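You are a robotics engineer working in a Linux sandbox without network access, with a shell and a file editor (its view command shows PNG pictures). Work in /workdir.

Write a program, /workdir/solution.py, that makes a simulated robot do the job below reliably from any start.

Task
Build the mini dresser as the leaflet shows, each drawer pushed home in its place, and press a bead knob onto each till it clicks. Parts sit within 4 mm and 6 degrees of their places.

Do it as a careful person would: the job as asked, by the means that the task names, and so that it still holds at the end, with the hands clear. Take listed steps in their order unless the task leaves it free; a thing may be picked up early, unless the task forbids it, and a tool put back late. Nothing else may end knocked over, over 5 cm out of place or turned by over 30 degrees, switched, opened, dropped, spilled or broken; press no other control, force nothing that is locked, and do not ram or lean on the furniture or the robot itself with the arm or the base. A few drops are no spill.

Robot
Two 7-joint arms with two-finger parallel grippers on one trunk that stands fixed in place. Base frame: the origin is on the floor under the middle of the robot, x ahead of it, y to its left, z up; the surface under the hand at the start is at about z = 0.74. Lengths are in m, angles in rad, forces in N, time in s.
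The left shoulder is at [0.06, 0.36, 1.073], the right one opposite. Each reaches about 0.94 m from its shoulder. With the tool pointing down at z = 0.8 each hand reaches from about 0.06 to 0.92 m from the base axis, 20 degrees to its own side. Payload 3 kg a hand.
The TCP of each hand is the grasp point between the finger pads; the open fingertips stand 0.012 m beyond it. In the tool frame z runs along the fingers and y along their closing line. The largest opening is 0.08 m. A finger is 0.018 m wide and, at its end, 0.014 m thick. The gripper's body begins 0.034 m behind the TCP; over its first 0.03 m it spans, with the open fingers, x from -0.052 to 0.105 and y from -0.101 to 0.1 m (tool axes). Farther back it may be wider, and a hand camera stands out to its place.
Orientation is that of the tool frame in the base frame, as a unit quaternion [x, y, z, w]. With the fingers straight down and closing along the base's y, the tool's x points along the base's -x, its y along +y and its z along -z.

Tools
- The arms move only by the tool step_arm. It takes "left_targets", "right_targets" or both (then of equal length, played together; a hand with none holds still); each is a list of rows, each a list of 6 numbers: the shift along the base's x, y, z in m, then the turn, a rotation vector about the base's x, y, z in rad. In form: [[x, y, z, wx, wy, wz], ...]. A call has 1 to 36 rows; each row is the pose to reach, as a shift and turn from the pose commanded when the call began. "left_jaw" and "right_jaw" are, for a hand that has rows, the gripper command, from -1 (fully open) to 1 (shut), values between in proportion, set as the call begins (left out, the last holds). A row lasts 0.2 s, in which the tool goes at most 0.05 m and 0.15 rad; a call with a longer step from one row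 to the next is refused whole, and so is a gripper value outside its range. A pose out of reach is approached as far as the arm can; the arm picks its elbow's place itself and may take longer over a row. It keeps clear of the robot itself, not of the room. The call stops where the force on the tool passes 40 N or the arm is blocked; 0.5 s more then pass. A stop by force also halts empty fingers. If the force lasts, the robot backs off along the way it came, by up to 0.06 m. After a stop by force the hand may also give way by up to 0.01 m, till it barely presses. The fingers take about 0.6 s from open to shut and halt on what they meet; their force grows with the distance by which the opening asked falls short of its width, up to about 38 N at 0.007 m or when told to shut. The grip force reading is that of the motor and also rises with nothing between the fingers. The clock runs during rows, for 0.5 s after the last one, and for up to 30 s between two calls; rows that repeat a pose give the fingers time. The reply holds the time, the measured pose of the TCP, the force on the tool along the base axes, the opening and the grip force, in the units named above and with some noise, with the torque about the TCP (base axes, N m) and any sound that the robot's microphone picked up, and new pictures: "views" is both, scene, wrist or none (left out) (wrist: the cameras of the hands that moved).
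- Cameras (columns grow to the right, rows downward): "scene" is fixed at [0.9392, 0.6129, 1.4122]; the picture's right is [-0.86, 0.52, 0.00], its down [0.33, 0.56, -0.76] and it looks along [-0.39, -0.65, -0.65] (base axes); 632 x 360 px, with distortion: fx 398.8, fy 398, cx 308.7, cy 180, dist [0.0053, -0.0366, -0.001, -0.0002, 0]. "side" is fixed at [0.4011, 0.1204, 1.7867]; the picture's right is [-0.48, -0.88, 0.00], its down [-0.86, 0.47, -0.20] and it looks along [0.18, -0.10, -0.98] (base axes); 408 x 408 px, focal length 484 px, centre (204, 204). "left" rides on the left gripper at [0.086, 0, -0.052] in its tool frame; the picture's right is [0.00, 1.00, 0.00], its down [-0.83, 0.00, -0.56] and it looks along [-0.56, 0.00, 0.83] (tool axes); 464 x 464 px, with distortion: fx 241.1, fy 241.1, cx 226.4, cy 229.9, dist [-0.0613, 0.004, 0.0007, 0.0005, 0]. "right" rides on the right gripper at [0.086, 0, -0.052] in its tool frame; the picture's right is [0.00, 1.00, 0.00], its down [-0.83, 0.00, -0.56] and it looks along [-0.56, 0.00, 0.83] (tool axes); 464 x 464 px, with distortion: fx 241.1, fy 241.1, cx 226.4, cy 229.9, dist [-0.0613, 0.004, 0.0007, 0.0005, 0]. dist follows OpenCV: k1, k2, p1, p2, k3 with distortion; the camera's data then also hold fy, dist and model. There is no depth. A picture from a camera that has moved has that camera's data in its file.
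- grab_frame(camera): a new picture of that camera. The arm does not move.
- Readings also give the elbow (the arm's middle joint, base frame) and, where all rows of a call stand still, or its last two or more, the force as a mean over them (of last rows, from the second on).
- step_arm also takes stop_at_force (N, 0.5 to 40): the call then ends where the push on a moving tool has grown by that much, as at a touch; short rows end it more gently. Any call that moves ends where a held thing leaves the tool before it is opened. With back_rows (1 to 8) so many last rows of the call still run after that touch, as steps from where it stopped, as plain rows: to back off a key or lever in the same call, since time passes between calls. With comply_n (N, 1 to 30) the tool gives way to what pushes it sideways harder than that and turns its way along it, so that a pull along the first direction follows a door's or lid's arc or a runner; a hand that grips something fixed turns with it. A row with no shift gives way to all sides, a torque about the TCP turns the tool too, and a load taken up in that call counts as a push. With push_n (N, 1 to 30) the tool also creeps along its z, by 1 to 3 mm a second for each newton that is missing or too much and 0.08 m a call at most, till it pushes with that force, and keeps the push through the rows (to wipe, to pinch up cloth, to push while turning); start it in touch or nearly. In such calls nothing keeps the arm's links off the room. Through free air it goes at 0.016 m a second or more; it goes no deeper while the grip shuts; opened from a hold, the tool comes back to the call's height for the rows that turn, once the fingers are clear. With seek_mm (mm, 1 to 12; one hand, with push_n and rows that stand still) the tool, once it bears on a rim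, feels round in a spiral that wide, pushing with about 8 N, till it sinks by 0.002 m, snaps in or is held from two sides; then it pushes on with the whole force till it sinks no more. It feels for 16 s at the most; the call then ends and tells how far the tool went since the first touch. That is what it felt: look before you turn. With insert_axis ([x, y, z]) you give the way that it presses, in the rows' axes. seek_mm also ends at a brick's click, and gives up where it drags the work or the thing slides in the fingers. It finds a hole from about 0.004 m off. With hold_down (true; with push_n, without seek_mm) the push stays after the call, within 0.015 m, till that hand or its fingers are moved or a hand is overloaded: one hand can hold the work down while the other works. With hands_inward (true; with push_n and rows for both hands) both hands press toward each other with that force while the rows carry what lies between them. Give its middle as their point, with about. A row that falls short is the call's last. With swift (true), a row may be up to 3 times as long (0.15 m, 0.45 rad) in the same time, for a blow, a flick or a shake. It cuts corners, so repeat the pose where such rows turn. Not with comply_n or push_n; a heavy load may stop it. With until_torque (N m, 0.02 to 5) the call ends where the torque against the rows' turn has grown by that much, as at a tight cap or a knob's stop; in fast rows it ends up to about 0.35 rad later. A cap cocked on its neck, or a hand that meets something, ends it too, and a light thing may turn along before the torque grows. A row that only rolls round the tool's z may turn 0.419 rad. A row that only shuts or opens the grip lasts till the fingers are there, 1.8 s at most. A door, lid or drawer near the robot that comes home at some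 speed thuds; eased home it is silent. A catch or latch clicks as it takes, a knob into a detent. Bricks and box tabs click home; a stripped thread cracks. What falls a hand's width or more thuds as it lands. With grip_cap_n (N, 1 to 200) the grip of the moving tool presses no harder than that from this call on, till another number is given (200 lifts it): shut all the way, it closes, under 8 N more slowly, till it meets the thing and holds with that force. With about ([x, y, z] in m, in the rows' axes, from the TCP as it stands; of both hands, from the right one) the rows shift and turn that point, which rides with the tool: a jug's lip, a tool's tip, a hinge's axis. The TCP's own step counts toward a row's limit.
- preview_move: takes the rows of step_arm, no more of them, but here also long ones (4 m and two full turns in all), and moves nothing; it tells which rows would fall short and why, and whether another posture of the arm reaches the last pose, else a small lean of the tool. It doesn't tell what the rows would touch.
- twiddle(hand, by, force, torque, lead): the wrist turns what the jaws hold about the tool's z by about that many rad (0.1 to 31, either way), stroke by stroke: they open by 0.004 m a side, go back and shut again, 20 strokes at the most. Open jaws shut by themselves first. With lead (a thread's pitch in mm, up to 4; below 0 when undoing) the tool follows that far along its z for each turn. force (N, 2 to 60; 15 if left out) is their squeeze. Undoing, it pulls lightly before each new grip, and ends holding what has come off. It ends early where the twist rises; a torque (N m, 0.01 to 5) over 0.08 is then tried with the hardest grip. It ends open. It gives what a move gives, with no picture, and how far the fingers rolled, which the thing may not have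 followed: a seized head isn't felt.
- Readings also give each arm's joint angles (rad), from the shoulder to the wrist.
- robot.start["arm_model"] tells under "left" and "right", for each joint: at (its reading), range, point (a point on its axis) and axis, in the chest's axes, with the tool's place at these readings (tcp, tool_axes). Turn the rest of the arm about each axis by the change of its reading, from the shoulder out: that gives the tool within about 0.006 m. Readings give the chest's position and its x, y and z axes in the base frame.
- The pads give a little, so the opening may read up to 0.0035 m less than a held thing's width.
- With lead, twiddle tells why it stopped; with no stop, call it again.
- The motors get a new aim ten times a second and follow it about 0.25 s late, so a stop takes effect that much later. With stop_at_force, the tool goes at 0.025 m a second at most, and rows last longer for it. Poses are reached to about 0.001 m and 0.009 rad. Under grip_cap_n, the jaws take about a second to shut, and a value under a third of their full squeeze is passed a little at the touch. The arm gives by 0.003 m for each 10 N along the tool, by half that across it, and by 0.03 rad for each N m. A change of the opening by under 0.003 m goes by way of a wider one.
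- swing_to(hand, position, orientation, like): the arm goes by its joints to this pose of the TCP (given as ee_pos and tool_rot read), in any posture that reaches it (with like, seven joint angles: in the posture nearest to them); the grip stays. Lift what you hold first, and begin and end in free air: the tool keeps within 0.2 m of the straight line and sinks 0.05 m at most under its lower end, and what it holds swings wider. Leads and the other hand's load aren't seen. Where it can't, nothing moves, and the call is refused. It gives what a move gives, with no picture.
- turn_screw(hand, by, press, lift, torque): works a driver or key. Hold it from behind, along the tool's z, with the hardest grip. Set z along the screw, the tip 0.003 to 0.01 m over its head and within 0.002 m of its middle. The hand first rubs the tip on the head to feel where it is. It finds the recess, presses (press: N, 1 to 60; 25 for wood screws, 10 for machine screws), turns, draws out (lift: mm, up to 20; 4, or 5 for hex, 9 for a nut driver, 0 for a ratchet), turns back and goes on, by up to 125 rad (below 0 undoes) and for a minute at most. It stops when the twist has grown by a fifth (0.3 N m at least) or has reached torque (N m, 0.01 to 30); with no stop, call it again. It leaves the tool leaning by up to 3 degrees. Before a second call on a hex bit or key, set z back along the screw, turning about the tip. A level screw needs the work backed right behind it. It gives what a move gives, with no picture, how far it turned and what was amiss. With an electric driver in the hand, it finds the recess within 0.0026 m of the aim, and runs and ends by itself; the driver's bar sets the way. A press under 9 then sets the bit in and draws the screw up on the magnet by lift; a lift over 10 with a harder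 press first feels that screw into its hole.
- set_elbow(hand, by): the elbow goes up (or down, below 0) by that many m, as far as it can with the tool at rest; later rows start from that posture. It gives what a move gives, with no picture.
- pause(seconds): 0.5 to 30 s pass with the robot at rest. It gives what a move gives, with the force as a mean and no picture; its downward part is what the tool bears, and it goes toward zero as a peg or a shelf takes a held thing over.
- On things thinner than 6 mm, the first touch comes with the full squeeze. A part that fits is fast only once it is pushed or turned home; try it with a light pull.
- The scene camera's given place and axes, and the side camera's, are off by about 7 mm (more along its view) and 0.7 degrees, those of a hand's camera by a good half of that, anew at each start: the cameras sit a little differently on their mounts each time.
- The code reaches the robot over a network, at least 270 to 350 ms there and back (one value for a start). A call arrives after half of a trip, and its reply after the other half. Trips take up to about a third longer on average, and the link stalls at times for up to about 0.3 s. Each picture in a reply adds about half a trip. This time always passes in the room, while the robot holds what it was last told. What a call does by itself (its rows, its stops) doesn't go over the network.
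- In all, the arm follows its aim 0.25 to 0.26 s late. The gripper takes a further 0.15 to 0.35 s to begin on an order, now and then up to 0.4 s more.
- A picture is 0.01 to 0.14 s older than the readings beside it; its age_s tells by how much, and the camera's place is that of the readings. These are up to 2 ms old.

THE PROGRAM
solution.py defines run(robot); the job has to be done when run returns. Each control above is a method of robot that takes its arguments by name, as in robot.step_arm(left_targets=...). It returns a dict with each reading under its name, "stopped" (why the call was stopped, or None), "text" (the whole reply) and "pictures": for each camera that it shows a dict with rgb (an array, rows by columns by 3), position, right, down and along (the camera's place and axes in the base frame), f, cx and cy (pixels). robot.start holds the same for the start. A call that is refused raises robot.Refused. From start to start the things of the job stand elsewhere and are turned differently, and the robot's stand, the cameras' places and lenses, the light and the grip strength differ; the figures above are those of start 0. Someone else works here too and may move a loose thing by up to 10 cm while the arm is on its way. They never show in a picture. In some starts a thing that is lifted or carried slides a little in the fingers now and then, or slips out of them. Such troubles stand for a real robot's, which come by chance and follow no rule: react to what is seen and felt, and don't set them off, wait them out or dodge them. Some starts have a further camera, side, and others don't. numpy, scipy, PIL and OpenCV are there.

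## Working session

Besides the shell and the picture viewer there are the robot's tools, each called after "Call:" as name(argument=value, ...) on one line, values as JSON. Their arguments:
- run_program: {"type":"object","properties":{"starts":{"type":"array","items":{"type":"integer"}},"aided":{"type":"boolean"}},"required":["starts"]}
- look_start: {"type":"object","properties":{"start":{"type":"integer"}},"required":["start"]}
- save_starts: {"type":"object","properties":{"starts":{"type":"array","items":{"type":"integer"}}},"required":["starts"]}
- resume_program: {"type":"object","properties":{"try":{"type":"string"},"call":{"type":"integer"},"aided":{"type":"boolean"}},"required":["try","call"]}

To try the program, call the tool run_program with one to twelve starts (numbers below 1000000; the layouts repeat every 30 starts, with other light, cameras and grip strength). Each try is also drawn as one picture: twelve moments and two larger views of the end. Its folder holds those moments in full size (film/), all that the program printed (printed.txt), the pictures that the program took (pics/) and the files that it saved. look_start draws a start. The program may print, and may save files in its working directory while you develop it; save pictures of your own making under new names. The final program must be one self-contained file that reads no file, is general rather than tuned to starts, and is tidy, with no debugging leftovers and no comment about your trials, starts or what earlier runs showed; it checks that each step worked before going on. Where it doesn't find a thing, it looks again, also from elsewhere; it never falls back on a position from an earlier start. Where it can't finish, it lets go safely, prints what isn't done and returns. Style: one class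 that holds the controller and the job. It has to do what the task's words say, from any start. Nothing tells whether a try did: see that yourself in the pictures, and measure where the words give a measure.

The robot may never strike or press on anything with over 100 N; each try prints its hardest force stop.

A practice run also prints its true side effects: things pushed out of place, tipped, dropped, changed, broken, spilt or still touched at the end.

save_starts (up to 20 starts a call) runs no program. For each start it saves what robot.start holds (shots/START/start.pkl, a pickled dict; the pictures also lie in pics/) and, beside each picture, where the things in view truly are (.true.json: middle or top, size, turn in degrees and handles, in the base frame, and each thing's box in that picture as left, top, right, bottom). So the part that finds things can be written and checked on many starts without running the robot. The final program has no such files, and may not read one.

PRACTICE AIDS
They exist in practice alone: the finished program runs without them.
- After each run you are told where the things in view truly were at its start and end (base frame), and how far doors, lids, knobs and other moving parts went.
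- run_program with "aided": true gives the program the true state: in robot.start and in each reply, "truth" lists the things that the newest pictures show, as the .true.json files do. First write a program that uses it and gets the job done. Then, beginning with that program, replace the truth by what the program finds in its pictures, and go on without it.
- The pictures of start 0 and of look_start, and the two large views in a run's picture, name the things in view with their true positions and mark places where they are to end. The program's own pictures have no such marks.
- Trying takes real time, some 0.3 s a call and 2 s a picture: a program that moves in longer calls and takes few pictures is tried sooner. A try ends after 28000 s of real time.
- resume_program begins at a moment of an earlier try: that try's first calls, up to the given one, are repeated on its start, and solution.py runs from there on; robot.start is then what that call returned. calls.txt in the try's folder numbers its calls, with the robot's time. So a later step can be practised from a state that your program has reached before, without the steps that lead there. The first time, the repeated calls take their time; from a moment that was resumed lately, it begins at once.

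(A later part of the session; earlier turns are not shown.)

```bash
cd /workdir/w; cat src/a_geo.py src/b_kit.py
```

```text
from contextlib import suppress
from copy import copy
from functools import lru_cache, partial
from itertools import combinations, product, takewhile
from types import SimpleNamespace

import cv2
import numpy as np
from scipy.spatial import ConvexHull
from scipy.spatial.transform import Rotation

MM = 0.001
DEG = np.pi / 180
UNITS = np.repeat([MM, DEG], 3)
X, Y, Z = np.eye(3)
DOWN = np.diag([-1.0, 1.0, -1.0])


# ---------------------------------------------------------------- poses

def frame(position=(0, 0, 0), rotation=np.eye(3)):
    pose = np.eye(4)
    pose[:3, :3], pose[:3, 3] = rotation, position
    return pose


def twist(vector):
    """Pose from a shift and a rotation vector."""
    return frame(vector[:3], cv2.Rodrigues(np.array(vector[3:], float))[0])


def at(x=0.0, y=0.0, z=0.0, yaw=0.0, pitch=0.0, roll=0.0):
    """Pose from millimetres and degrees."""
    return frame(np.array([x, y, z]) * MM, Rotation.from_euler('ZYX', [yaw, pitch, roll], degrees=True).as_matrix())


def tool(x=0.0, y=0.0, z=0.0, yaw=0.0, tilt=0.0, roll=0.0):
    """Hand pointing down, turned by yaw, then leaned towards +x by tilt and towards +y by roll (mm, degrees)."""
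    turn = Rotation.from_euler('XYZ', [roll, -tilt, yaw], degrees=True).as_matrix()
    return frame(np.array([x, y, z]) * MM, turn @ DOWN)


def coordinates(pose, middle):
    """The arguments of tool for a pose, with the yaw within half a turn of middle."""
    roll, tilt, yaw = Rotation.from_matrix(pose[:3, :3] @ DOWN).as_euler('XYZ', degrees=True)
    return np.r_[pose[:3, 3] / MM, (yaw - middle + 180) % 360 + middle - 180, -tilt, roll]


def inverse(pose):
    return frame(-pose[:3, 3] @ pose[:3, :3], pose[:3, :3].T)


def apply(pose, points):
    return np.asarray(points) @ pose[:3, :3].T + pose[:3, 3]


def moved(pose, shift):
    return frame(pose[:3, 3] + shift, pose[:3, :3])


def raised(pose, height):
    return moved(pose, height * MM * Z)


def gap(start, end):
    """Shift and rotation vector that lead from one pose to another."""
    return np.r_[end[:3, 3] - start[:3, 3], Rotation.from_matrix(end[:3, :3] @ start[:3, :3].T).as_rotvec()]


def stepped(pose, step):
    """A pose changed by a shift and a rotation vector, as gap gives them."""
    return frame(pose[:3, 3] + step[:3], twist(step)[:3, :3] @ pose[:3, :3])


def offset(reference, pose):
    """Shift in mm and turn in degrees of a pose, in the axes of a reference."""
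    return gap(np.eye(4), inverse(reference) @ pose) / UNITS


def apart(one, other):
    """Distance in mm and angle in degrees between two poses."""
    return np.linalg.norm(offset(one, other).reshape(2, 3), axis=1)


def unit(vectors):
    return vectors / (np.linalg.norm(vectors, axis=-1, keepdims=True) + 1e-12)


# ---------------------------------------------------------------- shapes

# Typical log(R/G), log(G/B) of each material.
CHROMA = {'wood': (0.17, 0.23), 'white': (0.02, -0.05), 'yellow': (0.09, 0.69), 'orange': (0.45, 0.53),
          'teal': (-0.69, 0.1), 'blue': (-0.52, -0.47), 'purple': (0.35, -0.58), 'pink': (0.6, -0.33),
          'brown': (0.38, 0.1), 'groove': (0.09, 0.69), 'hand': (0.0, 0.0)}
PAINTS = list(CHROMA)


def solid(corners, paint, faces=None):
    """Convex body with corners in mm; faces may give the paint of the two faces across one axis."""
    corners = np.array(corners, float) * MM
    planes = np.unique(ConvexHull(corners).equations.round(7) + 0.0, axis=0)
    touches = np.abs(corners @ planes[:, :3].T + planes[:, 3]) < 1e-6
    edges = [(corners[i], corners[j]) for i, j in combinations(range(len(corners)), 2)
             if (touches[i] & touches[j]).sum() > 1]
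    paints = np.full(len(planes), PAINTS.index(paint))
    if faces:
        paints[np.abs(planes[:, :3] @ faces[0]) > 0.99] = PAINTS.index(faces[1])
    return SimpleNamespace(corners=corners, planes=planes, edges=np.array(edges), paints=paints)


def box(x, y, z, paint, faces=None):
    """Each extent is a (low, high) pair or a half width."""
    return solid(list(product(*[span if np.ndim(span) else (-span, span) for span in (x, y, z)])), paint, faces)


def thing(name, paint, solids, **more):
    corners = np.vstack([body.corners for body in solids])
    outline = np.vstack([np.linspace(a, b, int(np.linalg.norm(b - a) / (4 * MM)) + 2)
                         for body in solids for a, b in body.edges])
    return SimpleNamespace(name=name, paint=paint, solids=solids, corners=corners, outline=outline, pose=None,
                           loose=False, handled=False, oriented=False, misses=[],
                           radius=np.linalg.norm(corners, axis=1).max(), **more)


def cast(things, origin, rays):
    """First surface met by each unit ray: distance, index of the thing, paint and normal."""
    hit = SimpleNamespace(depth=np.full(len(rays), 9.0), index=np.full(len(rays), -1),
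                          paint=np.zeros(len(rays), int), normal=np.zeros((len(rays), 3)))
    for index, item in enumerate(things):
        start, local = apply(inverse(item.pose), origin), rays @ item.pose[:3, :3]
        near = np.flatnonzero(start @ start - (local @ start) ** 2 < item.radius ** 2)
        local = local[near]
        for body in item.solids if len(near) else ():
            slope = local @ body.planes[:, :3].T + 1e-12
            reach = -(body.planes[:, :3] @ start + body.planes[:, 3]) / slope
            enter = np.where(slope < 0, reach, -9.0)
            first = enter.max(1)
            met = (first > 0) & (first < np.where(slope < 0, 9.0, reach).min(1)) & (first < hit.depth[near])
            face, ray = enter[met].argmax(1), near[met]
            hit.depth[ray], hit.index[ray], hit.paint[ray] = first[met], index, body.paints[face]
            hit.normal[ray] = body.planes[face, :3] @ item.pose[:3, :3].T
    return hit


def clearance(movers, things):
    """Least distance between two groups of things, up to 2 cm; negative where they overlap."""
    least = 0.02
    for pair in product(movers, things):
        if np.linalg.norm(pair[0].pose[:3, 3] - pair[1].pose[:3, 3]) < pair[0].radius + pair[1].radius + least:
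            for one, other in pair, pair[::-1]:
                points = apply(inverse(one.pose) @ other.pose, other.outline)
                points = points[((points > one.corners.min(0) - least) & (points < one.corners.max(0) + least)).all(1)]
                for body in one.solids if len(points) else ():
                    least = min(least, (points @ body.planes[:, :3].T + body.planes[:, 3]).max(1).min())
    return least


# ---------------------------------------------------------------- pictures

MOUNT = frame([0.0863, 0, -0.0518], Rotation.from_euler('ZY', [90, 0], degrees=True).as_matrix())
MOUNT[:3, :3] = Rotation.from_euler('Y', -34.22, degrees=True).as_matrix() @ MOUNT[:3, :3]


def viewpoint(target, distance, yaw=0.0, lean=0.0):
    """Tool pose whose camera looks at a point from a distance in mm."""
    pose = at(yaw=yaw) @ tool(tilt=lean)
    return moved(pose, target - apply(pose @ MOUNT, distance * MM * Z))


def project(view, points, camera=None):
    """Pixels of points in the base frame; points far outside the field of view are sent off the picture."""
    camera = view.camera if camera is None else camera
    local = (points - camera[:3, 3]) @ camera[:3, :3]
    x, y = np.clip(local[:, :2] / np.maximum(local[:, 2:], 1e-4), -1.5, 1.5).T
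    k1, k2, p1, p2, k3 = view.distortion
    r = x * x + y * y
    radial = 1 + r * (k1 + r * (k2 + r * k3))
    return np.c_[x * radial + 2 * p1 * x * y + p2 * (r + 2 * x * x),
                 y * radial + 2 * p2 * x * y + p1 * (r + 2 * y * y)] * view.focal + view.centre


def sight(view, pixels):
    """Unit rays through pixels, in the base frame."""
    flat = ((np.reshape(pixels, (-1, 1, 2)) - view.centre) / view.focal).astype(np.float64)
    flat = cv2.undistortPoints(flat, np.eye(3), view.distortion).reshape(-1, 2)
    return unit(np.c_[flat, np.ones(len(flat))]) @ view.camera[:3, :3].T


def on_level(view, pixels, height):
    """Where the rays through pixels meet a level plane."""
    rays, origin = sight(view, pixels), view.camera[:3, 3]
    return origin + rays * ((height - origin[2]) / np.minimum(rays[:, 2], -0.02))[:, None]


def develop(picture):
    """A picture with its lens data, its camera's given pose, and its log-chroma planes, balanced on the board."""
    rgb = cv2.GaussianBlur(picture['rgb'].astype(np.float32), (0, 0), 0.7)
    logs = np.log(cv2.GaussianBlur(rgb, (0, 0), 0.7) + 4)
    chroma = logs[..., :2] - logs[..., 1:]
    wooden = (np.abs(chroma - CHROMA['wood']) < 0.11).all(2)
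    level = np.median(rgb.max(2))
    if wooden.mean() > 0.03:
        chroma += np.float32(CHROMA['wood']) - np.median(chroma[wooden], 0)
        level = np.percentile(rgb[wooden].max(1), 70)
    chroma *= 0.7 / np.maximum(np.linalg.norm(chroma, axis=2, keepdims=True), 0.7)
    left, _, right = np.linalg.svd(np.array([picture['right'], picture['down'], picture['along']]).T)
    given = frame(picture['position'], left @ right)
    return SimpleNamespace(rgb=rgb, chroma=chroma, level=level, given=given, camera=given,
                           size=np.array(rgb.shape[1::-1]), centre=np.array([picture['cx'], picture['cy']]),
                           focal=np.array([picture['f'], picture.get('fy', picture['f'])]),
                           distortion=np.array(picture.get('dist', np.zeros(5)), float), blind=[], masks={})


def find_edges(view, item, others, reach):
    """Pairs the visible edges of a thing with the edges in the picture within reach pixels of them.

    Returns points in the thing's frame, the pixels found for them, the edge normals there,
    and how many points were looked for.
    """
    edges = np.vstack([body.edges for body in item.solids])
    ends = project(view, apply(item.pose, edges.reshape(-1, 3))).reshape(-1, 2, 2)
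    length = np.linalg.norm(ends[:, 1] - ends[:, 0], axis=1)
    counts = np.where(length < 4, 0, np.clip(length / 4, 3, 30)).astype(int)
    which = np.repeat(np.arange(len(edges)), counts)
    share = np.concatenate([np.arange(1, count + 1) / (count + 1) for count in counts])
    direction = edges[which, 1] - edges[which, 0]
    local = edges[which, 0] + share[:, None] * direction
    points, tangent, origin = apply(item.pose, local), unit(direction) @ item.pose[:3, :3].T, view.camera[:3, 3]
    pixels, distance = project(view, points), np.linalg.norm(points - origin, axis=1)
    aside = unit(np.cross(tangent, points - origin)) * (1.3 * distance / view.focal[0])[:, None]
    scene = [item] + others + view.blind
    on, before, after = (cast(scene, origin, unit(points + side * aside - origin)) for side in (0, -1, 1))
    mine = [(hit.index == 0) & (hit.depth < distance + 0.02) for hit in (before, after)]
    step = np.array(list(CHROMA.values()))
    step = step[after.paint] - step[before.paint]
    contrast = np.linalg.norm(step, axis=1)
    differ = ((before.paint != after.paint) | ((before.normal * after.normal).sum(1) < 0.8)
              | (np.abs(before.depth - after.depth) > 0.02))
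    keep = ((on.depth > distance - 0.7 * MM) & (mine[0] | mine[1]) & differ
            & (pixels > 4).all(1) & (pixels < view.size - 5).all(1))
    for hit in before, after:
        keep &= (hit.index == 0) | (hit.depth > distance - 3 * MM)
    if reach > 2.5 and (keep & (contrast > 0.3)).sum() > 0.3 * keep.sum():
        keep &= contrast > 0.3
    local, points, pixels, step, contrast = (a[keep] for a in (local, points, pixels, step, contrast))
    if not keep.any():
        return local, pixels, pixels, 0
    along = unit(project(view, points + tangent[keep] * 1e-4) - pixels)
    normal = along[:, ::-1] * [1, -1]
    normal *= np.sign(((project(view, points + aside[keep]) - pixels) * normal).sum(1))[:, None]

    offsets = np.arange(-reach - 2, reach + 2.01, 0.5)

    def profile(image):
        line = pixels[:, None] + offsets[:, None] * normal[:, None]
        return np.mean([cv2.remap(image, (line + side * along[:, None]).astype(np.float32), None, cv2.INTER_CUBIC,
                                  borderMode=cv2.BORDER_REPLICATE) for side in (-1, 0, 1)], 0)

    rgb, chroma = profile(view.rgb), profile(view.chroma)
    slope = np.linalg.norm(rgb[:, 2:] - rgb[:, :-2], axis=2)[:, 2:-2]
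    peak = (slope[:, 1:-1] >= slope[:, :-2]) & (slope[:, 1:-1] >= slope[:, 2:]) & (slope[:, 1:-1] > 2.5)
    fitting = ((chroma[:, 8:] - chroma[:, :-8]) * step[:, None]).sum(2) / (contrast[:, None] ** 2 + 1e-9)
    fitting = np.where(contrast[:, None] > 0.3, np.clip(fitting - 0.05, 0, 0.6), 1)
    merit = peak * np.sqrt(slope[:, 1:-1]) * fitting * np.exp(-0.5 * (offsets[4:-4] / reach) ** 2)
    row, best = np.arange(len(merit)), merit.argmax(1)
    a, b, c = (slope[row, best + i] for i in range(3))
    shift = offsets[4:-4][best] + 0.25 * (a - c) / np.minimum(a - 2 * b + c, -1e-6)
    found = merit[row, best] > 0
    return local[found], (pixels + shift[:, None] * normal)[found], normal[found], len(found)


def solve(misfit, spread, guess, scale):
    """Robust least squares for pixel misfits, with a prior of the given spread about zero."""
    free = np.flatnonzero(spread)
    guess = guess.copy()
    errors = misfit(guess)
    slopes = np.array([(misfit(guess + 1e-6 * np.eye(len(guess))[i]) - errors) * 1e6 for i in free])
    prior, change = 1 / np.asarray(spread)[free] ** 2, np.zeros(len(free))
    for width in scale * np.array([3, 2, 1.5, 1, 1, 1]):
        weighted = slopes / (1 + ((errors + change @ slopes) / width) ** 2) / max(scale, 0.7) ** 2
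        change = -np.linalg.solve(weighted @ slopes.T + np.diag(prior), weighted @ errors + prior * guess[free])
    guess[free] += change
    return guess


# ---------------------------------------------------------------- the kit

def clipped(a, b, cut_a, cut_b):
    """Outline of a rectangle with half sizes a and b whose corners are cut off."""
    return [(u * s, v * t) for u, v in ((a, b - cut_b), (a - cut_a, b)) for s in (-1, 1) for t in (-1, 1)]


def grooves(level, half):
    """The four grooves of the plinth or the top, as dark marks on its face."""
    z = (level - 0.02, level + 0.02)
    return ([box((-45.5, 35.5), (y - half, y + half), z, 'groove') for y in (-60.5, 0, 60.5)]
            + [box((41.5 - half, 41.5 + half), 64, z, 'groove')])


def panel_shape(half, rails=()):
    body = solid([(x, y, z) for x, z in clipped(half, 57, 2, 2) for y in (-2.5, 2.5)], 'wood', (Y, 'purple'))
    return [body] + [solid([(x * end, y * side, z) for x, z in ((34, -4), (27.5, 1)) for end in (-1, 1)
                            for y in (2.5, 8.5)], 'wood') for side in rails]


def drawer_shape(paint):
    return [box((-37.5, -32.5), 27, 21, paint), box((42.5, 45.5), 26, (-21, 14), paint),
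            box((-32.5, 45.5), (23, 26), (-21, 14), paint), box((-32.5, 45.5), (-26, -23), (-21, 14), paint),
            box((-32.5, 42.5), 23, (-20.9, -18), paint, (Z, 'white')), box((-44.8, -37.5), 2.1, 2.1, 'brown')]


def bead_shape():
    rings = ((8.5, 8.1), (-5, 8.1), (-8.6, 5.7))
    return [solid([(x, y, z) for x, r in rings for y, z in clipped(r, r, 0.586 * r, 0.586 * r)], 'brown')]


def make_kit():
    """The parts by name. Each has its seat in the plinth's frame: top centre, x to the back, y to the left."""
    shelf = [solid([(x, y, z) for x, y in clipped(41.5, 27, 7, 2.5) for z in (-2.5, 2.5)], 'wood', (Z, 'white'))]
    top = [box(53, 76, 6, 'yellow'), box(6.5, 22, (6, 21), 'wood')] + grooves(-6, 5.5)
    kit = [thing('plinth', 'yellow', [box(53, 76, (-18, 0), 'yellow')] + grooves(0, 3), seat=at(), rest=18),
           thing('back panel', 'purple', panel_shape(63.5), seat=at(41.5, 0, 43, yaw=90), rest=57),
           thing('right panel', 'purple', panel_shape(40, [1]), seat=at(-5, -60.5, 43), rest=57),
           thing('middle panel', 'purple', panel_shape(40, [1, -1]), seat=at(-5, 0, 43), rest=57),
           thing('left panel', 'purple', panel_shape(40, [-1]), seat=at(-5, 60.5, 43), rest=57),
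           thing('right shelf', 'white', shelf, seat=at(-3.5, -30.25, 46.5), rest=11.5),
           thing('left shelf', 'white', shelf, seat=at(-3.5, 30.25, 46.5), rest=11.5),
           thing('top', 'yellow', top, seat=at(0, 0, 98), rest=6)]
    places = {'pink': (30.25, 21), 'teal': (-30.25, 21), 'orange': (30.25, 70), 'blue': (-30.25, 70)}
    kit += [thing(f'{paint} drawer', paint, drawer_shape(paint), seat=at(-6.5, y, z), rest=21)
            for paint, (y, z) in places.items()]
    kit += [thing(f'{paint} knob', 'brown', bead_shape(), seat=at(-53, y, z), rest=8.1)
            for paint, (y, z) in places.items()]
    return {part.name: part for part in kit}


@lru_cache(None)
def hand_shape(opening):
    """The gripper with its camera and wrist, in the tool frame; opening in mm."""
    half = opening / 2
    shank = ((9.5, 1, -7), (9.5, 15, -7), (12, 3, -35), (12, 28, -35))
    fingers = [body for side in (-1, 1) for body in (
        box(9.5, sorted((side * half, side * (half + 14))), (-7, 12), 'hand'),
        solid([(x * end, side * (half + y), z) for x, y, z in shank for end in (-1, 1)], 'hand'))]
    palm = solid([(x * end, y, z) for x, z in ((20, -34), (30, -90)) for end in (-1, 1) for y in (-101, 101)], 'hand')
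    camera = solid([(x, y, z) for x, z in ((96, -46), (113, -70), (95, -83), (77, -59)) for y in (-13, 13)], 'hand')
    return thing('hand', 'hand', fingers + [palm, camera, box((-52, -20), 17, (-90, -43), 'hand'),
                                            box(50, 50, (-240, -90), 'hand')])
```

```bash
cd /workdir/w; cat src/c_fit.py
```

```text
# ---------------------------------------------------------------- finding and measuring

# Doubt about the pose of a flat part that may lie propped up on something.
PROPPED = (5, 5, 8, 6, 6, 4)


def refine(item, views, others, spread, reaches=(6, 3, 1.5, 1.5)):
    """Moves a thing onto its edges in the pictures; spread is its doubt in mm and degrees along its own axes.

    Returns the share of its visible edges that were found in place.
    """
    spread = spread * UNITS
    prior, guess, support = item.pose, np.zeros(6), 0.0
    for reach in reaches:
        found = [find_edges(view, item, others, reach) for view in views]

        def misfit(change):
            pose = prior @ twist(change)
            return np.concatenate([((project(view, apply(pose, local)) - pixels) * normals).sum(1)
                                   for view, (local, pixels, normals, _) in zip(views, found)])

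        guess = solve(misfit, spread, guess, max(0.35, reach / 5))
        item.pose = prior @ twist(guess)
        support = (np.abs(misfit(guess)) < 0.8).sum() / max(sum(edges[3] for edges in found), 12)
    return support


def paint_mask(view, paint):
    """True where a picture shows this paint."""
    if paint not in view.masks:
        a, b = view.chroma[..., 0], view.chroma[..., 1]
        light = np.clip(view.rgb.max(2), 0, 255).astype(np.uint8)
        if paint == 'white':
            mask = np.linalg.norm(view.chroma - CHROMA['white'], axis=2) < 0.14
        elif paint == 'brown':
            mask = (light < 0.57 * view.level) & (a > b + 0.02) & (a > 0.15) & (b > -0.08) & (a < 0.58)
        else:
            hues = np.array([np.arctan2(*CHROMA[name][::-1]) for name in PAINTS[2:8]])
            mask = np.cos(np.arctan2(b, a)[..., None] - hues).argmax(2) == PAINTS.index(paint) - 2
            mask &= np.hypot(a, b) > (0.53 if paint in ('yellow', 'orange') else 0.35)
            if paint == 'yellow':
                mask &= light > 0.55 * cv2.dilate(light, np.ones((7, 7)))
        view.masks[paint] = mask
    return view.masks[paint]


def overlap(item, view, others):
    """How well a thing accounts for its paint in the picture, from 0 to 1."""
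    corners = project(view, apply(item.pose, item.corners))
    low, high = corners.min(0), corners.max(0)
    margin = 0.1 * (high - low).max()
    low, high = np.maximum(low - margin, 0).astype(int), np.minimum(high + margin, view.size).astype(int)
    if (high - low < 5).any():
        return 0.0
    step = int(np.sqrt((high - low).prod() / 1500)) + 1
    pixels = np.mgrid[low[0]:high[0]:step, low[1]:high[1]:step].reshape(2, -1).T
    hit = cast([item] + others + view.blind, view.camera[:3, 3], sight(view, pixels))
    due = (hit.index == 0) & (hit.paint == PAINTS.index(item.paint))
    seen = paint_mask(view, item.paint)[pixels[:, 1], pixels[:, 0]] & (hit.index <= 0)
    return (due & seen).sum() / max((due | seen).sum(), 30)


def halves(view, pixels, floor):
    """Splits a patch in which two things may touch."""
    flat = on_level(view, pixels, floor)[:, :2]
    flat -= flat.mean(0)
    first = flat @ np.linalg.eigh(flat.T @ flat)[1][:, 1] > 0
    for _ in range(8):
        one, other = flat[first].mean(0), flat[~first].mean(0)
        first = (flat - (one + other) / 2) @ (one - other) > 0
    return [pixels[first], pixels[~first]]


def patches(view, paint, others, floor):
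    """Pixels of each patch of a paint that the other things do not account for."""
    labels = cv2.connectedComponents(paint_mask(view, paint).astype(np.uint8), connectivity=4)[1]
    for label in 1 + np.flatnonzero(np.bincount(labels.ravel())[1:] > 25):
        whole = np.argwhere(labels == label)[:, ::-1]
        for pixels in [whole] + (halves(view, whole, floor) if paint == 'yellow' else []):
            sample = pixels[::len(pixels) // 100 + 1]
            if (cast(others + view.blind, view.camera[:3, 3], sight(view, sample)).index < 0).mean() > 0.4:
                yield pixels


def standing_guesses(item, view, pixels, floor):
    """Poses of a panel on edge whose top edge bounds a patch."""
    foot = view.camera[:2, 3]
    flat = (on_level(view, pixels, floor + 2 * item.rest * MM)[:, :2] - foot).astype(np.float32)
    hull = cv2.approxPolyDP(cv2.convexHull(flat), 4 * MM, True)[:, 0]
    a, b = max(zip(hull, np.roll(hull, -1, 0)), key=lambda side: np.linalg.det(side))
    along = unit(b - a)
    middle = foot + (a + b) / 2 + 3 * MM * along[::-1] * [1, -1]
    if abs(np.linalg.norm(b - a) / np.ptp(item.corners[:, 0]) - 1) > 0.25:
        return []
    along *= np.sign(along @ item.seat[:2, 0])
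    return [at(*middle / MM, floor / MM + item.rest, np.arctan2(along[1], along[0]) / DEG)]


def lying_guesses(item, view, pixels, floor):
    """Poses of a thing at rest, one for each turn, whose outline is centred on a patch."""
    def middle(points):
        hull = cv2.moments(cv2.convexHull(points.astype(np.float32)))
        return on_level(view, np.array([hull['m10'], hull['m01']]) / (hull['m00'] + 1e-9), level)[0], hull['m00']

    level = floor + item.rest * MM
    centre, area = middle(pixels)
    guesses = []
    for yaw in range(-180, 180, 10):
        pose = moved(at(yaw=yaw), centre)
        drawn, due = middle(project(view, apply(pose, item.corners)))
        if 0.45 < area / (due + 1) < 1.5:
            guesses.append(moved(pose, centre - drawn))
    return guesses


def spot(item, view, others, floor, allowed=lambda position: True):
    """Searches a whole picture for a thing at rest. Returns a score from 0 to 1 and the best pose."""
    trial, found = copy(item), [(0.0, None)]
    standing = item.paint == 'purple'

    def rated(pose):
        trial.pose = pose
        return overlap(trial, view, others)

    for pixels in patches(view, item.paint, others, floor):
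        guesses = (standing_guesses if standing else lying_guesses)(item, view, pixels, floor)
        if guesses and allowed(guesses[0][:3, 3]):
            guess = max(guesses, key=rated)
            for yaw in [0] if standing else range(0, 360, 45 if item.paint == 'brown' else 180):
                if rated(guess @ at(yaw=yaw)) > 0.3:
                    support = refine(trial, [view], others, (8, 8, 1, 0, 0, 15), (10, 5, 2.5, 1.5))
                    if item.name == 'top' or item.paint == 'white' and item.handled:
                        support = refine(trial, [view], others, PROPPED, (8, 5, 2.5, 1.5, 1.5))
                    found.append((support * overlap(trial, view, others), trial.pose))
    return max(found, key=lambda pair: pair[0])


def calibrate(views, plinth):
    """Fits the camera's error on its mount together with the plinth's place. Returns the error and the support."""
    spread = np.r_[(4, 4, 7, 0.8, 0.8, 0.8) * UNITS, (20, 20, 0, 0, 0, 5) * UNITS]
    prior, guess = plinth.pose, np.zeros(12)
    for reach in 16, 8, 4, 2, 1.5:
        found = [find_edges(view, plinth, [], reach) for view in views]

        def misfit(change):
            mount, pose = twist(change[:6]), prior @ twist(change[6:])
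            return np.concatenate([((project(view, apply(pose, local), view.given @ mount) - pixels) * normals).sum(1)
                                   for view, (local, pixels, normals, _) in zip(views, found)])

        guess = solve(misfit, spread, guess, max(0.3, reach / 5))
        plinth.pose = prior @ twist(guess[6:])
        for view in views:
            view.camera = view.given @ twist(guess[:6])
    return twist(guess[:6]), (np.abs(misfit(guess)) < 0.8).sum() / max(sum(edges[3] for edges in found), 12)


def shade(view, pose, points):
    """Mean brightness at points given in mm in a thing's frame."""
    pixels = project(view, apply(pose, np.array(points) * MM)).astype(np.float32)
    return cv2.remap(view.rgb, pixels[None], None, cv2.INTER_LINEAR, borderMode=cv2.BORDER_REPLICATE).mean()
```

```bash
cd /workdir/w; sed -n 1,420p src/d_robot.py
```

```text
# ---------------------------------------------------------------- the robot

BOARD_HEIGHT = 0.748
ATTEMPTS = 8
FOUND = 0.3
FRONT = (-180, 40)
KNOB_GRIP = tool(-7.7, 0, 9.2, *FRONT)
HANDOVERS = (-160, 0), (-185, 0), (-170, -50), (-170, 50)


class DresserBuilder:
    """The left hand assembles. The right hand watches it and passes it the parts that lie on the right.

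    A step that goes wrong raises RuntimeError and is begun again from what the cameras then show.
    """

    def __init__(self, robot):
        self.robot = robot
        self.kit = make_kit()
        self.plinth = self.kit['plinth']
        self.built, self.clicked = [], False
        self.left, self.right = self.hands = [
            SimpleNamespace(name=name, side=side, mount=np.eye(4), bias=np.zeros(3), load=None)
            for name, side in (('left', 1), ('right', -1))]
        self.read(robot.start)
        for hand in self.hands:
            shift = offset(hand.pose @ MOUNT, develop(robot.start['pictures'][hand.name]).given)[:3]
            hand.lens = MOUNT @ at(*shift * (np.abs(shift) > 2))
            self.view(hand, robot.start)
            hand.aim = hand.pose

    # ------------------------------------------------------------ moving

    def read(self, reply):
        self.text = reply['text']
        if 'snap' in self.text or 'pop' in self.text:
            self.clicked = self.text.rfind('snap') > self.text.rfind('pop')
        for hand in self.hands:
            turn = Rotation.from_quat(reply[f'{hand.name}_tool_rot']).as_matrix()
            hand.force = np.array(reply[f'{hand.name}_wrist_force'])
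            hand.opening = reply[f'{hand.name}_gripper_width'] / MM
            self.update(hand, frame(reply[f'{hand.name}_ee_pos'] + hand.bias, turn))

    @staticmethod
    def update(hand, pose):
        hand.pose = pose
        if hand.load:
            hand.load.pose = pose @ hand.hold

    @staticmethod
    def route(hand, poses, pace, eased=True):
        """Poses that lead through the given ones, at most pace mm and a fifth as many degrees apart."""
        stops, path = [coordinates(pose, -70 * hand.side) for pose in poses], []
        for start, end in zip(stops, stops[1:]):
            rows = max(np.linalg.norm(end[:3] - start[:3]) / pace, np.abs(end[3:] - start[3:]).sum() / 8)
            if rows > 0.001:
                share = np.linspace(0, 1, int(rows * (1.5 if eased else 1)) + 2)[1:]
                share = share * share * (3 - 2 * share) if eased else share
                path += [tool(*(start + part * (end - start))) for part in share]
        return path or poses[-1:]

    def play(self, hand, path, **options):
        """Sends a path to the arm and keeps track of the commanded pose. Returns whether it ended at a touch."""
        while path:
            rows = list(takewhile(lambda row: np.linalg.norm(row[3:]) < 2.8, (gap(hand.aim, p) for p in path[:36])))
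            reply = self.robot.step_arm(**{f'{hand.name}_targets': [row.tolist() for row in rows]}, **options)
            self.read(reply)
            touched, reached = 'changed by as much as was asked' in self.text, path[len(rows) - 1]
            astray = bool(reply['stopped']) or (apart(reached, hand.pose) > (5, 3)).any()
            if touched:
                line = unit(rows[-1][:3])
                hand.aim = moved(hand.aim, line * (line @ gap(hand.aim, hand.pose)[:3]))
            elif astray:
                hand.aim = hand.pose
                self.mark('short', hand.name, self.text)  #DBG
            else:
                hand.aim, path = reached, path[len(rows):]
                if np.linalg.norm(hand.force) < 2 and np.abs(rows[-1][:3]).max() > 3 * MM:
                    hand.aim = stepped(hand.aim, gap(hand.aim, hand.pose) / 4)
            self.mark('aim', hand.name, hand.aim, hand.pose, touched)  #DBG
            if hand.load and (hand.opening < hand.width - 2.5 or 'left the tool' in self.text):
                part, hand.load = hand.load, None
                part.loose = True
                self.read(self.robot.pause(seconds=1))
                raise RuntimeError(f'the {part.name} slipped out of the fingers')
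            if reply['stopped'] and not touched:
                raise RuntimeError(f'the {hand.name} arm was stopped')
            if touched or astray:
                return touched
        return False

    def move(self, hand, *poses, pace=45, **options):
        return self.play(hand, self.route(hand, [hand.aim, *poses], pace), **options)

    def feel(self, hand, goal, force, pace):
        """Goes straight towards a pose, pace mm a row, till the given force is met."""
        return self.play(hand, self.route(hand, [hand.aim, goal], pace, eased=False), stop_at_force=force)

    def trim(self, hand, goal):
        """Gently closes the measured gap to a pose near by."""
        for _ in range(2):
            if ((apart(hand.pose, goal) < (0.6, 0.3)).all()
                    or self.feel(hand, stepped(hand.aim, gap(hand.pose, goal)), 4, 1.2)):
                return

    def creep(self, goal, force, dip=0):
        """Pushes the left hand in short steps, giving way to what presses from the side.

        It pushes towards the dresser's back, or downward with a dip of 90 degrees.
        Returns whether it got to the goal, or a knob clicked, before the push passed the given force.
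        """
        hand, axes = self.left, (self.plinth.pose @ at(pitch=dip))[:3, :3]
        for _ in range(30):
            way, felt = gap(hand.pose, goal)[:3] @ axes / MM, hand.force @ axes
            self.mark('creep', way, felt)  #DBG
            if way[0] < 0.4 or self.clicked:
                return True
            if felt[0] < -force:
                break
            aside = np.where(np.abs(felt) > 1.5, 0.12 * felt, 0.6 * way)
            self.play(hand, [moved(hand.aim, axes @ np.clip([way[0], *aside[1:]], -0.8, 0.8) * MM)] * 2)
        return False

    @staticmethod
    def jaw(hand, opening):
        return {} if opening is None else {f'{hand.name}_jaw': 1 - opening / 40}

    def open(self, hand, opening):
        """Sets the fingers' opening in mm; 0 grips."""
        hand.load = None
        self.play(hand, [hand.aim] * 2, **self.jaw(hand, opening))

    @staticmethod
    def body(hand, pose=None, opening=0):
        shape = copy(hand_shape(round(max(opening, hand.opening) if pose is None else opening)))
        shape.pose = hand.pose if pose is None else pose
        return shape

    def around(self, *parts):
        """The located parts other than these."""
        return [other for other in self.kit.values()
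                if other.pose is not None and not other.loose and not any(other is part for part in parts)]

    def room(self, hand, pose, opening, ignore=None):
        """Clearance in mm of the hand and its load at a pose."""
        movers = [self.body(hand, pose, opening)]
        if hand.load:
            movers.append(copy(hand.load))
            movers[1].pose = pose @ hand.hold
        things = self.around(hand.load, ignore) + [self.body(other) for other in self.hands if other is not hand]
        lowest = min(apply(mover.pose, mover.corners)[:, 2].min() for mover in movers)
        return min(clearance(movers, things), lowest - self.floor() + 8 * MM) / MM

    def travel(self, hand, goal, opening=None, **options):
        """Goes to a pose by the lowest way that is free. Returns whether it ended at a touch."""
        if (apart(hand.aim, goal) < 1).all() and (opening is None or abs(opening - hand.opening) < 2):
            return False
        widest = max(hand.opening, opening or 0)
        margin = min(self.room(hand, hand.aim, widest), self.room(hand, goal, widest), 9) - 1
        start, end = (coordinates(pose, -70 * hand.side) for pose in (hand.aim, goal))
        ways = [[goal]]
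        for height in max(start[2], end[2]) + np.array([0, 25, 55, 95, 140]):
            up, over = (tool(*stop[:2], height, *stop[3:]) for stop in (start, end))
            turn = (start[3:] + end[3:]) / 2
            ways += [[up, *corner, over, goal] for corner in (
                [], [tool(start[0], end[1], height, *turn)], [tool(end[0], start[1], height, *turn)])]
        for least, way in product((margin, min(margin, 1)), ways):
            if all(self.room(hand, pose, widest) > least for pose in self.route(hand, [hand.aim, *way], 12, False)):
                return self.move(hand, *way, **self.jaw(hand, opening), **options)
        raise RuntimeError(f'the {hand.name} hand has no free way')

    def reaches(self, hand, *poses):
        rows = np.array([gap(hand.aim, pose) for pose in self.route(hand, [hand.aim, *poses], 45, False)[::-4][::-1]])
        for before, row in zip(rows, rows[1:]):
            if np.linalg.norm(row[3:] - before[3:]) > np.pi:
                row[3:] -= 2 * np.pi * unit(row[3:])
        try:
            return 'fall short' not in self.robot.preview_move(**{f'{hand.name}_targets': rows.tolist()})['text']
        except self.robot.Refused:
            return False

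    def can_work(self, hand, goal, opening, part):
        """Whether the hand can come down to a pose at a part."""
        return (abs(coordinates(goal, -70 * hand.side)[3] + 70 * hand.side) < 165 and goal[2, 2] < -0.7
                and all(self.room(hand, raised(goal, height), opening, part) > 3 for height in (0, 20, 40, 65))
                and self.reaches(hand, raised(goal, 65), goal))

    # ------------------------------------------------------------ looking

    def floor(self):
        return BOARD_HEIGHT if self.plinth.pose is None else self.plinth.pose[2, 3] - self.plinth.rest * MM

    def site(self, x, y, z):
        """A point given in mm from the middle of the plinth's upper face."""
        return apply(self.plinth.pose, np.array([x, y, z]) * MM)

    def suited(self, near, far):
        """A value between those that suit a plinth near to the robot and one far from it."""
        return np.interp(self.plinth.pose[0, 3], (0.54, 0.7), (near, far))

    def seat(self, part):
        return self.plinth.pose @ part.seat

    def on_board(self, position):
        x, y, _ = apply(inverse(self.plinth.pose), position) / MM
        return -330 < x < 95 and abs(y) < 480

    def view(self, hand, reply):
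        view = develop(reply['pictures'][hand.name])
        view.camera = view.given @ hand.mount
        pose = view.given @ inverse(hand.lens)
        hand.bias = hand.bias + gap(hand.pose, pose)[:3]
        self.update(hand, pose)
        view.blind = [self.body(other) for other in self.hands]
        self.seen = getattr(self, 'seen', 0) + 1; view.number = self.seen; self.mark('view', view.number, hand.name, view.camera, [(h.pose, h.opening) for h in self.hands])  #DBG
        return view

    def look(self, hand, goal=None, opening=None):
        if goal is not None:
            self.travel(hand, goal, opening)
        return self.view(hand, self.robot.grab_frame(camera=hand.name))

    def fit(self, part, views, spread, reaches=(6, 3, 1.5, 1.5), least=FOUND):
        """Measures a part that is about where it is thought to be. Returns a score, 0 if it is not seen there."""
        before, others = part.pose, self.around(part)
        score = refine(part, views, others, spread, reaches) * max(overlap(part, view, others) for view in views)
        self.note('fit', part, before, score, views)  #DBG
        if score < least:
            part.pose, score = before, 0
        return score

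    def register(self, view):
        """Measures the plinth anew; what is built on it goes along."""
        before = self.plinth.pose
        if self.fit(self.plinth, [view], (1, 1, 0, 0, 0, 0.5), (4, 2, 1.5)):
            for part in map(self.kit.get, self.built):
                part.pose = self.plinth.pose @ inverse(before) @ part.pose

    def watch(self):
        """Pictures from both hands, the right one's brought into line with the left one's by the plinth."""
        near, far = self.look(self.left), self.look(self.right)
        self.register(near)
        plinth = copy(self.plinth)
        if refine(plinth, [far], self.around(self.plinth), (1, 1, 1, 0, 0, 0), (4, 2, 1.5)) > FOUND:
            far.camera = moved(far.camera, gap(plinth.pose, self.plinth.pose)[:3])
        self.mark('anchor', far.number, far.camera)  #DBG
        return [near, far]

    def spot(self, part, view):
        """Searches a picture for a part at rest. Returns whether it was found."""
        others = self.around(part)
        levels = [self.floor()] + ([self.site(0, 0, 96)[2]] if part.name == 'top' and part.handled else [])
        score, pose = max((spot(part, view, others, level, self.on_board) for level in levels), key=lambda pair: pair[0])
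        if score > 1.4 * FOUND:
            before = part.pose  #DBG
            part.pose, part.loose, part.oriented = pose, False, part.paint != 'brown'
            self.note('spot', part, before, score, [view])  #DBG
        return score > 1.4 * FOUND

    def search(self, hand, parts, outlooks=()):
        """Looks over the hand's half of the board till the parts are found."""
        sweep = [viewpoint(self.site(x, y * hand.side, 0), distance, yaw * hand.side, -10) for x, y, distance, yaw in (
            (-130, 60, 280, 0), (-60, 270, 270, 0), (-60, 180, 250, -40), (-130, -90, 240, -30), (-170, 250, 240, 0))]
        for part in parts:
            part.loose = True
        for outlook in [*outlooks, *sweep]:
            view = self.look(hand, outlook, 80)
            parts = [part for part in parts if not self.spot(part, view)]
            if not parts:
                return
        raise RuntimeError('could not find the ' + ', '.join(part.name for part in parts))

    def survey(self):
        """Finds the plinth, feels its height, and measures on it each hand camera's true place."""
        for x, y in (420, 0), (480, 0), (380, 60), (440, -100):
            posts = {'left': tool(x, 330 + y, 1080, -15), 'right': tool(x + 30, y - 280, 1070, 28)}
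            views = {hand.name: self.look(hand, posts[hand.name], 80) for hand in self.hands}
            score, pose = max((spot(self.plinth, view, [], BOARD_HEIGHT) for view in views.values()),
                              key=lambda pair: pair[0])
            if score > 1.5 * FOUND:
                break
        else:
            raise RuntimeError('could not find the plinth')
        self.plinth.pose = pose @ at(yaw=0 if pose[0, 0] > 0 else 180)
        self.travel(self.right, self.plinth.pose @ tool(-38, 0, 35))
        if not self.feel(self.right, self.plinth.pose @ tool(-38, 0, -5), 3, 1.3):
            raise RuntimeError('could not feel the plinth')
        self.plinth.pose[2, 3] = self.right.pose[2, 3] - 12 * MM
        self.move(self.right, raised(self.right.aim, 50))
        lean, back = self.suited(0, 14), self.suited(-20, -5)
        for hand in self.right, self.left:
            rounds = [views[hand.name]] + [
                self.look(hand, viewpoint(self.site(0, 0, 0), distance, yaw * hand.side, tilt))
                for distance, yaw, tilt in ((270, 0, back), (255, 45, lean), (225, 0, lean), (255, -90, 0))]
            hand.mount, support = calibrate(rounds, self.plinth)
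            self.note('cal', self.plinth, None, support, rounds); self.mark('mount', hand.name, hand.mount)  #DBG
            if support < 0.4:
                raise RuntimeError(f'the {hand.name} camera could not be calibrated')
            if hand is self.right:
                self.park()

    def find_carcass(self):
        """Finds the panels, shelves and top. The uprights stand in their racks in the order in which they go in."""
        parts = [self.kit[name] for name in ('top', 'back panel', 'left panel', 'middle panel', 'right panel',
                                             'right shelf', 'left shelf')]
        self.search(self.left, parts, [viewpoint(self.site(*point), *stand) for point, stand in (
            ((0, 130, 20), (230, 0, 0)), ((-20, 220, 20), (260, -35, -10)), ((-20, 200, 20), (260, 35, -5)))])
        uprights, shelves = parts[2:5], parts[5:]
        for part, pose in zip(uprights, sorted((part.pose for part in uprights), key=lambda pose: -pose[1, 3])):
            part.pose = pose
        for part, pose in zip(shelves, sorted((part.pose for part in shelves), key=lambda pose: pose[0, 3])):
            part.pose = part.stand = pose

    # ------------------------------------------------------------ handling

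    def locate(self, hand, part):
        """Measures a part from above before it is gripped; searches for it if it is no longer there."""
        view = self.look(hand)
        play = {'brown': (5, 5, 0, 0, 0, 8), 'purple': (4, 3, 0.3, 1, 0.2, 2),
                'yellow': PROPPED}.get(part.paint, (5, 5, 1, 0.5, 0.5, 5))
        if not (self.fit(part, [view], play, least=0.5) or self.spot(part, view) or self.fit(part, [view], play)):
            part.loose = True
            if hand is self.left and part.paint not in ('yellow', 'white', 'purple'):
                raise RuntimeError(f'the {part.name} is not where it was put')
            self.search(hand, [part], [viewpoint(part.pose[:3, 3], 260, 0, -10)])
        elif part.paint == 'brown':
            self.orient_knob(part, view)

    def choose_grip(self, hand, part, grips):
        """The first grip that is free and within reach: the tool's pose, the width and the opening for it.

        Grips whose fingertips may meet something come later, and those that have failed come last.
        """
        options = []
        for slack, (grip, width, opening) in product((0, 8), grips(part)):
            goal = part.pose @ grip
            lowest = apply(goal, hand_shape(opening).corners)[:, 2].min()
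            options.append((raised(goal, max((self.floor() - lowest) / MM + 1.5, 0)), width, opening, slack))
        options.sort(key=lambda option: sum(apart(option[0], miss)[0] < 6 for miss in part.misses))
        for goal, width, opening, slack in options:
            if self.can_work(hand, raised(goal, slack), opening, part):
                return goal, width, opening
        raise RuntimeError(f'the {part.name} lies where it cannot be gripped')

    def pick(self, hand, part, grips, lift, stand_off=np.eye(4)):
        """Grips a part and lifts it. The grips are a function of the part, as its pose may change."""
        if hand.load is part:
            return
        if part.loose:
            self.search(hand, [part], [viewpoint(part.pose[:3, 3], 260, 0, -10)])
        goal, width, opening = self.choose_grip(hand, part, grips)
        for _ in range(6):
            self.travel(hand, raised(goal, 65) @ stand_off, opening)
            self.locate(hand, part)
            before, (goal, width, opening) = goal, self.choose_grip(hand, part, grips)
            if (apart(before, goal) < (10, 10)).all():
                break
        else:
            raise RuntimeError(f'the {part.name} does not stay in one place')
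        self.move(hand, raised(goal, 45))
        self.move(hand, raised(goal, 5), pace=7, stop_at_force=4)
        self.trim(hand, goal)
        if apart(hand.pose, goal)[0] < 8:
            self.open(hand, 0)
        if abs(hand.opening - width) > 3:
            part.misses.append(goal)
            self.open(hand, opening)
            self.move(hand, raised(hand.aim, 60))
            raise RuntimeError(f'the fingers did not close on the {part.name}')
        self.take(hand, part, goal, opening)
        self.move(hand, raised(hand.aim, lift), pace=12)

    @staticmethod
    def take(hand, part, goal, opening):
        """Notes how a part sits in the fingers, which were sent to a goal and have centred it between them."""
        miss = offset(hand.pose, goal)
        hand.hold = hand.grip = at(miss[0], 0, miss[2]) @ inverse(goal) @ part.pose
        hand.load, hand.width, hand.source, hand.clear = part, hand.opening, part.pose, opening
        part.handled = True

    def turn_model(self, hand):
        """Takes the load to be the other way round."""
        hand.hold, hand.grip, hand.source = (pose @ at(yaw=180) for pose in (hand.hold, hand.grip, hand.source))
        self.update(hand, hand.pose)

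    def gauge(self, hand, views):
        """Measures how the load sits in the fingers. Returns how far it has slid, in mm and degrees."""
        part = hand.load
        across = np.abs(hand.hold[1, :3]) > 0.7
        spread = np.array({'brown': (2, 0.3, 0.4, 0, 1, 0.5), 'purple': (5, 0.7, 5, 0.7, 5, 0)}.get(
            part.paint, np.r_[np.where(across, 0.7, 5), np.where(across, 5, 0.7)]))
        fits = []
        for turn, drop in [(0, 0)] if part.paint == 'brown' else product((0, 9, -9), (0, 8, 16, 26)):
            part.pose = raised(hand.pose @ at(pitch=turn) @ hand.hold, -drop)
            score = self.fit(part, views, spread, (10, 5, 2.5, 1.5))
            if score and (turn or drop):
                score = 0.88 * self.fit(part, views, spread, (5, 2.5, 1.5))
            fits.append((score, part.pose))
            if score > 0.64:
                break
        score, part.pose = max(fits, key=lambda pair: pair[0])
        if not (score or self.fit(part, views, 3 * spread, (24, 12, 6, 3, 1.5))):
            raise RuntimeError(f'the {part.name} is not seen in the fingers')
        hand.hold = inverse(hand.pose) @ part.pose
        self.mark('slid', part.name, offset(hand.grip, hand.hold))  #DBG
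        return apart(hand.grip, hand.hold)

    @staticmethod
    def bearing(hand, pose):
        """The tool pose that puts the load at a pose."""
        return pose @ inverse(hand.hold)

    def lower(self, target, height, pace):
        """Lowers the left hand's load from a height onto a pose. Returns whether it got there; if not, lifts it."""
        hand = self.left
        self.move(hand, self.bearing(hand, raised(target, height)), pace=15)
        self.trim(hand, self.bearing(hand, raised(target, height)))
        for _ in range(3):
```

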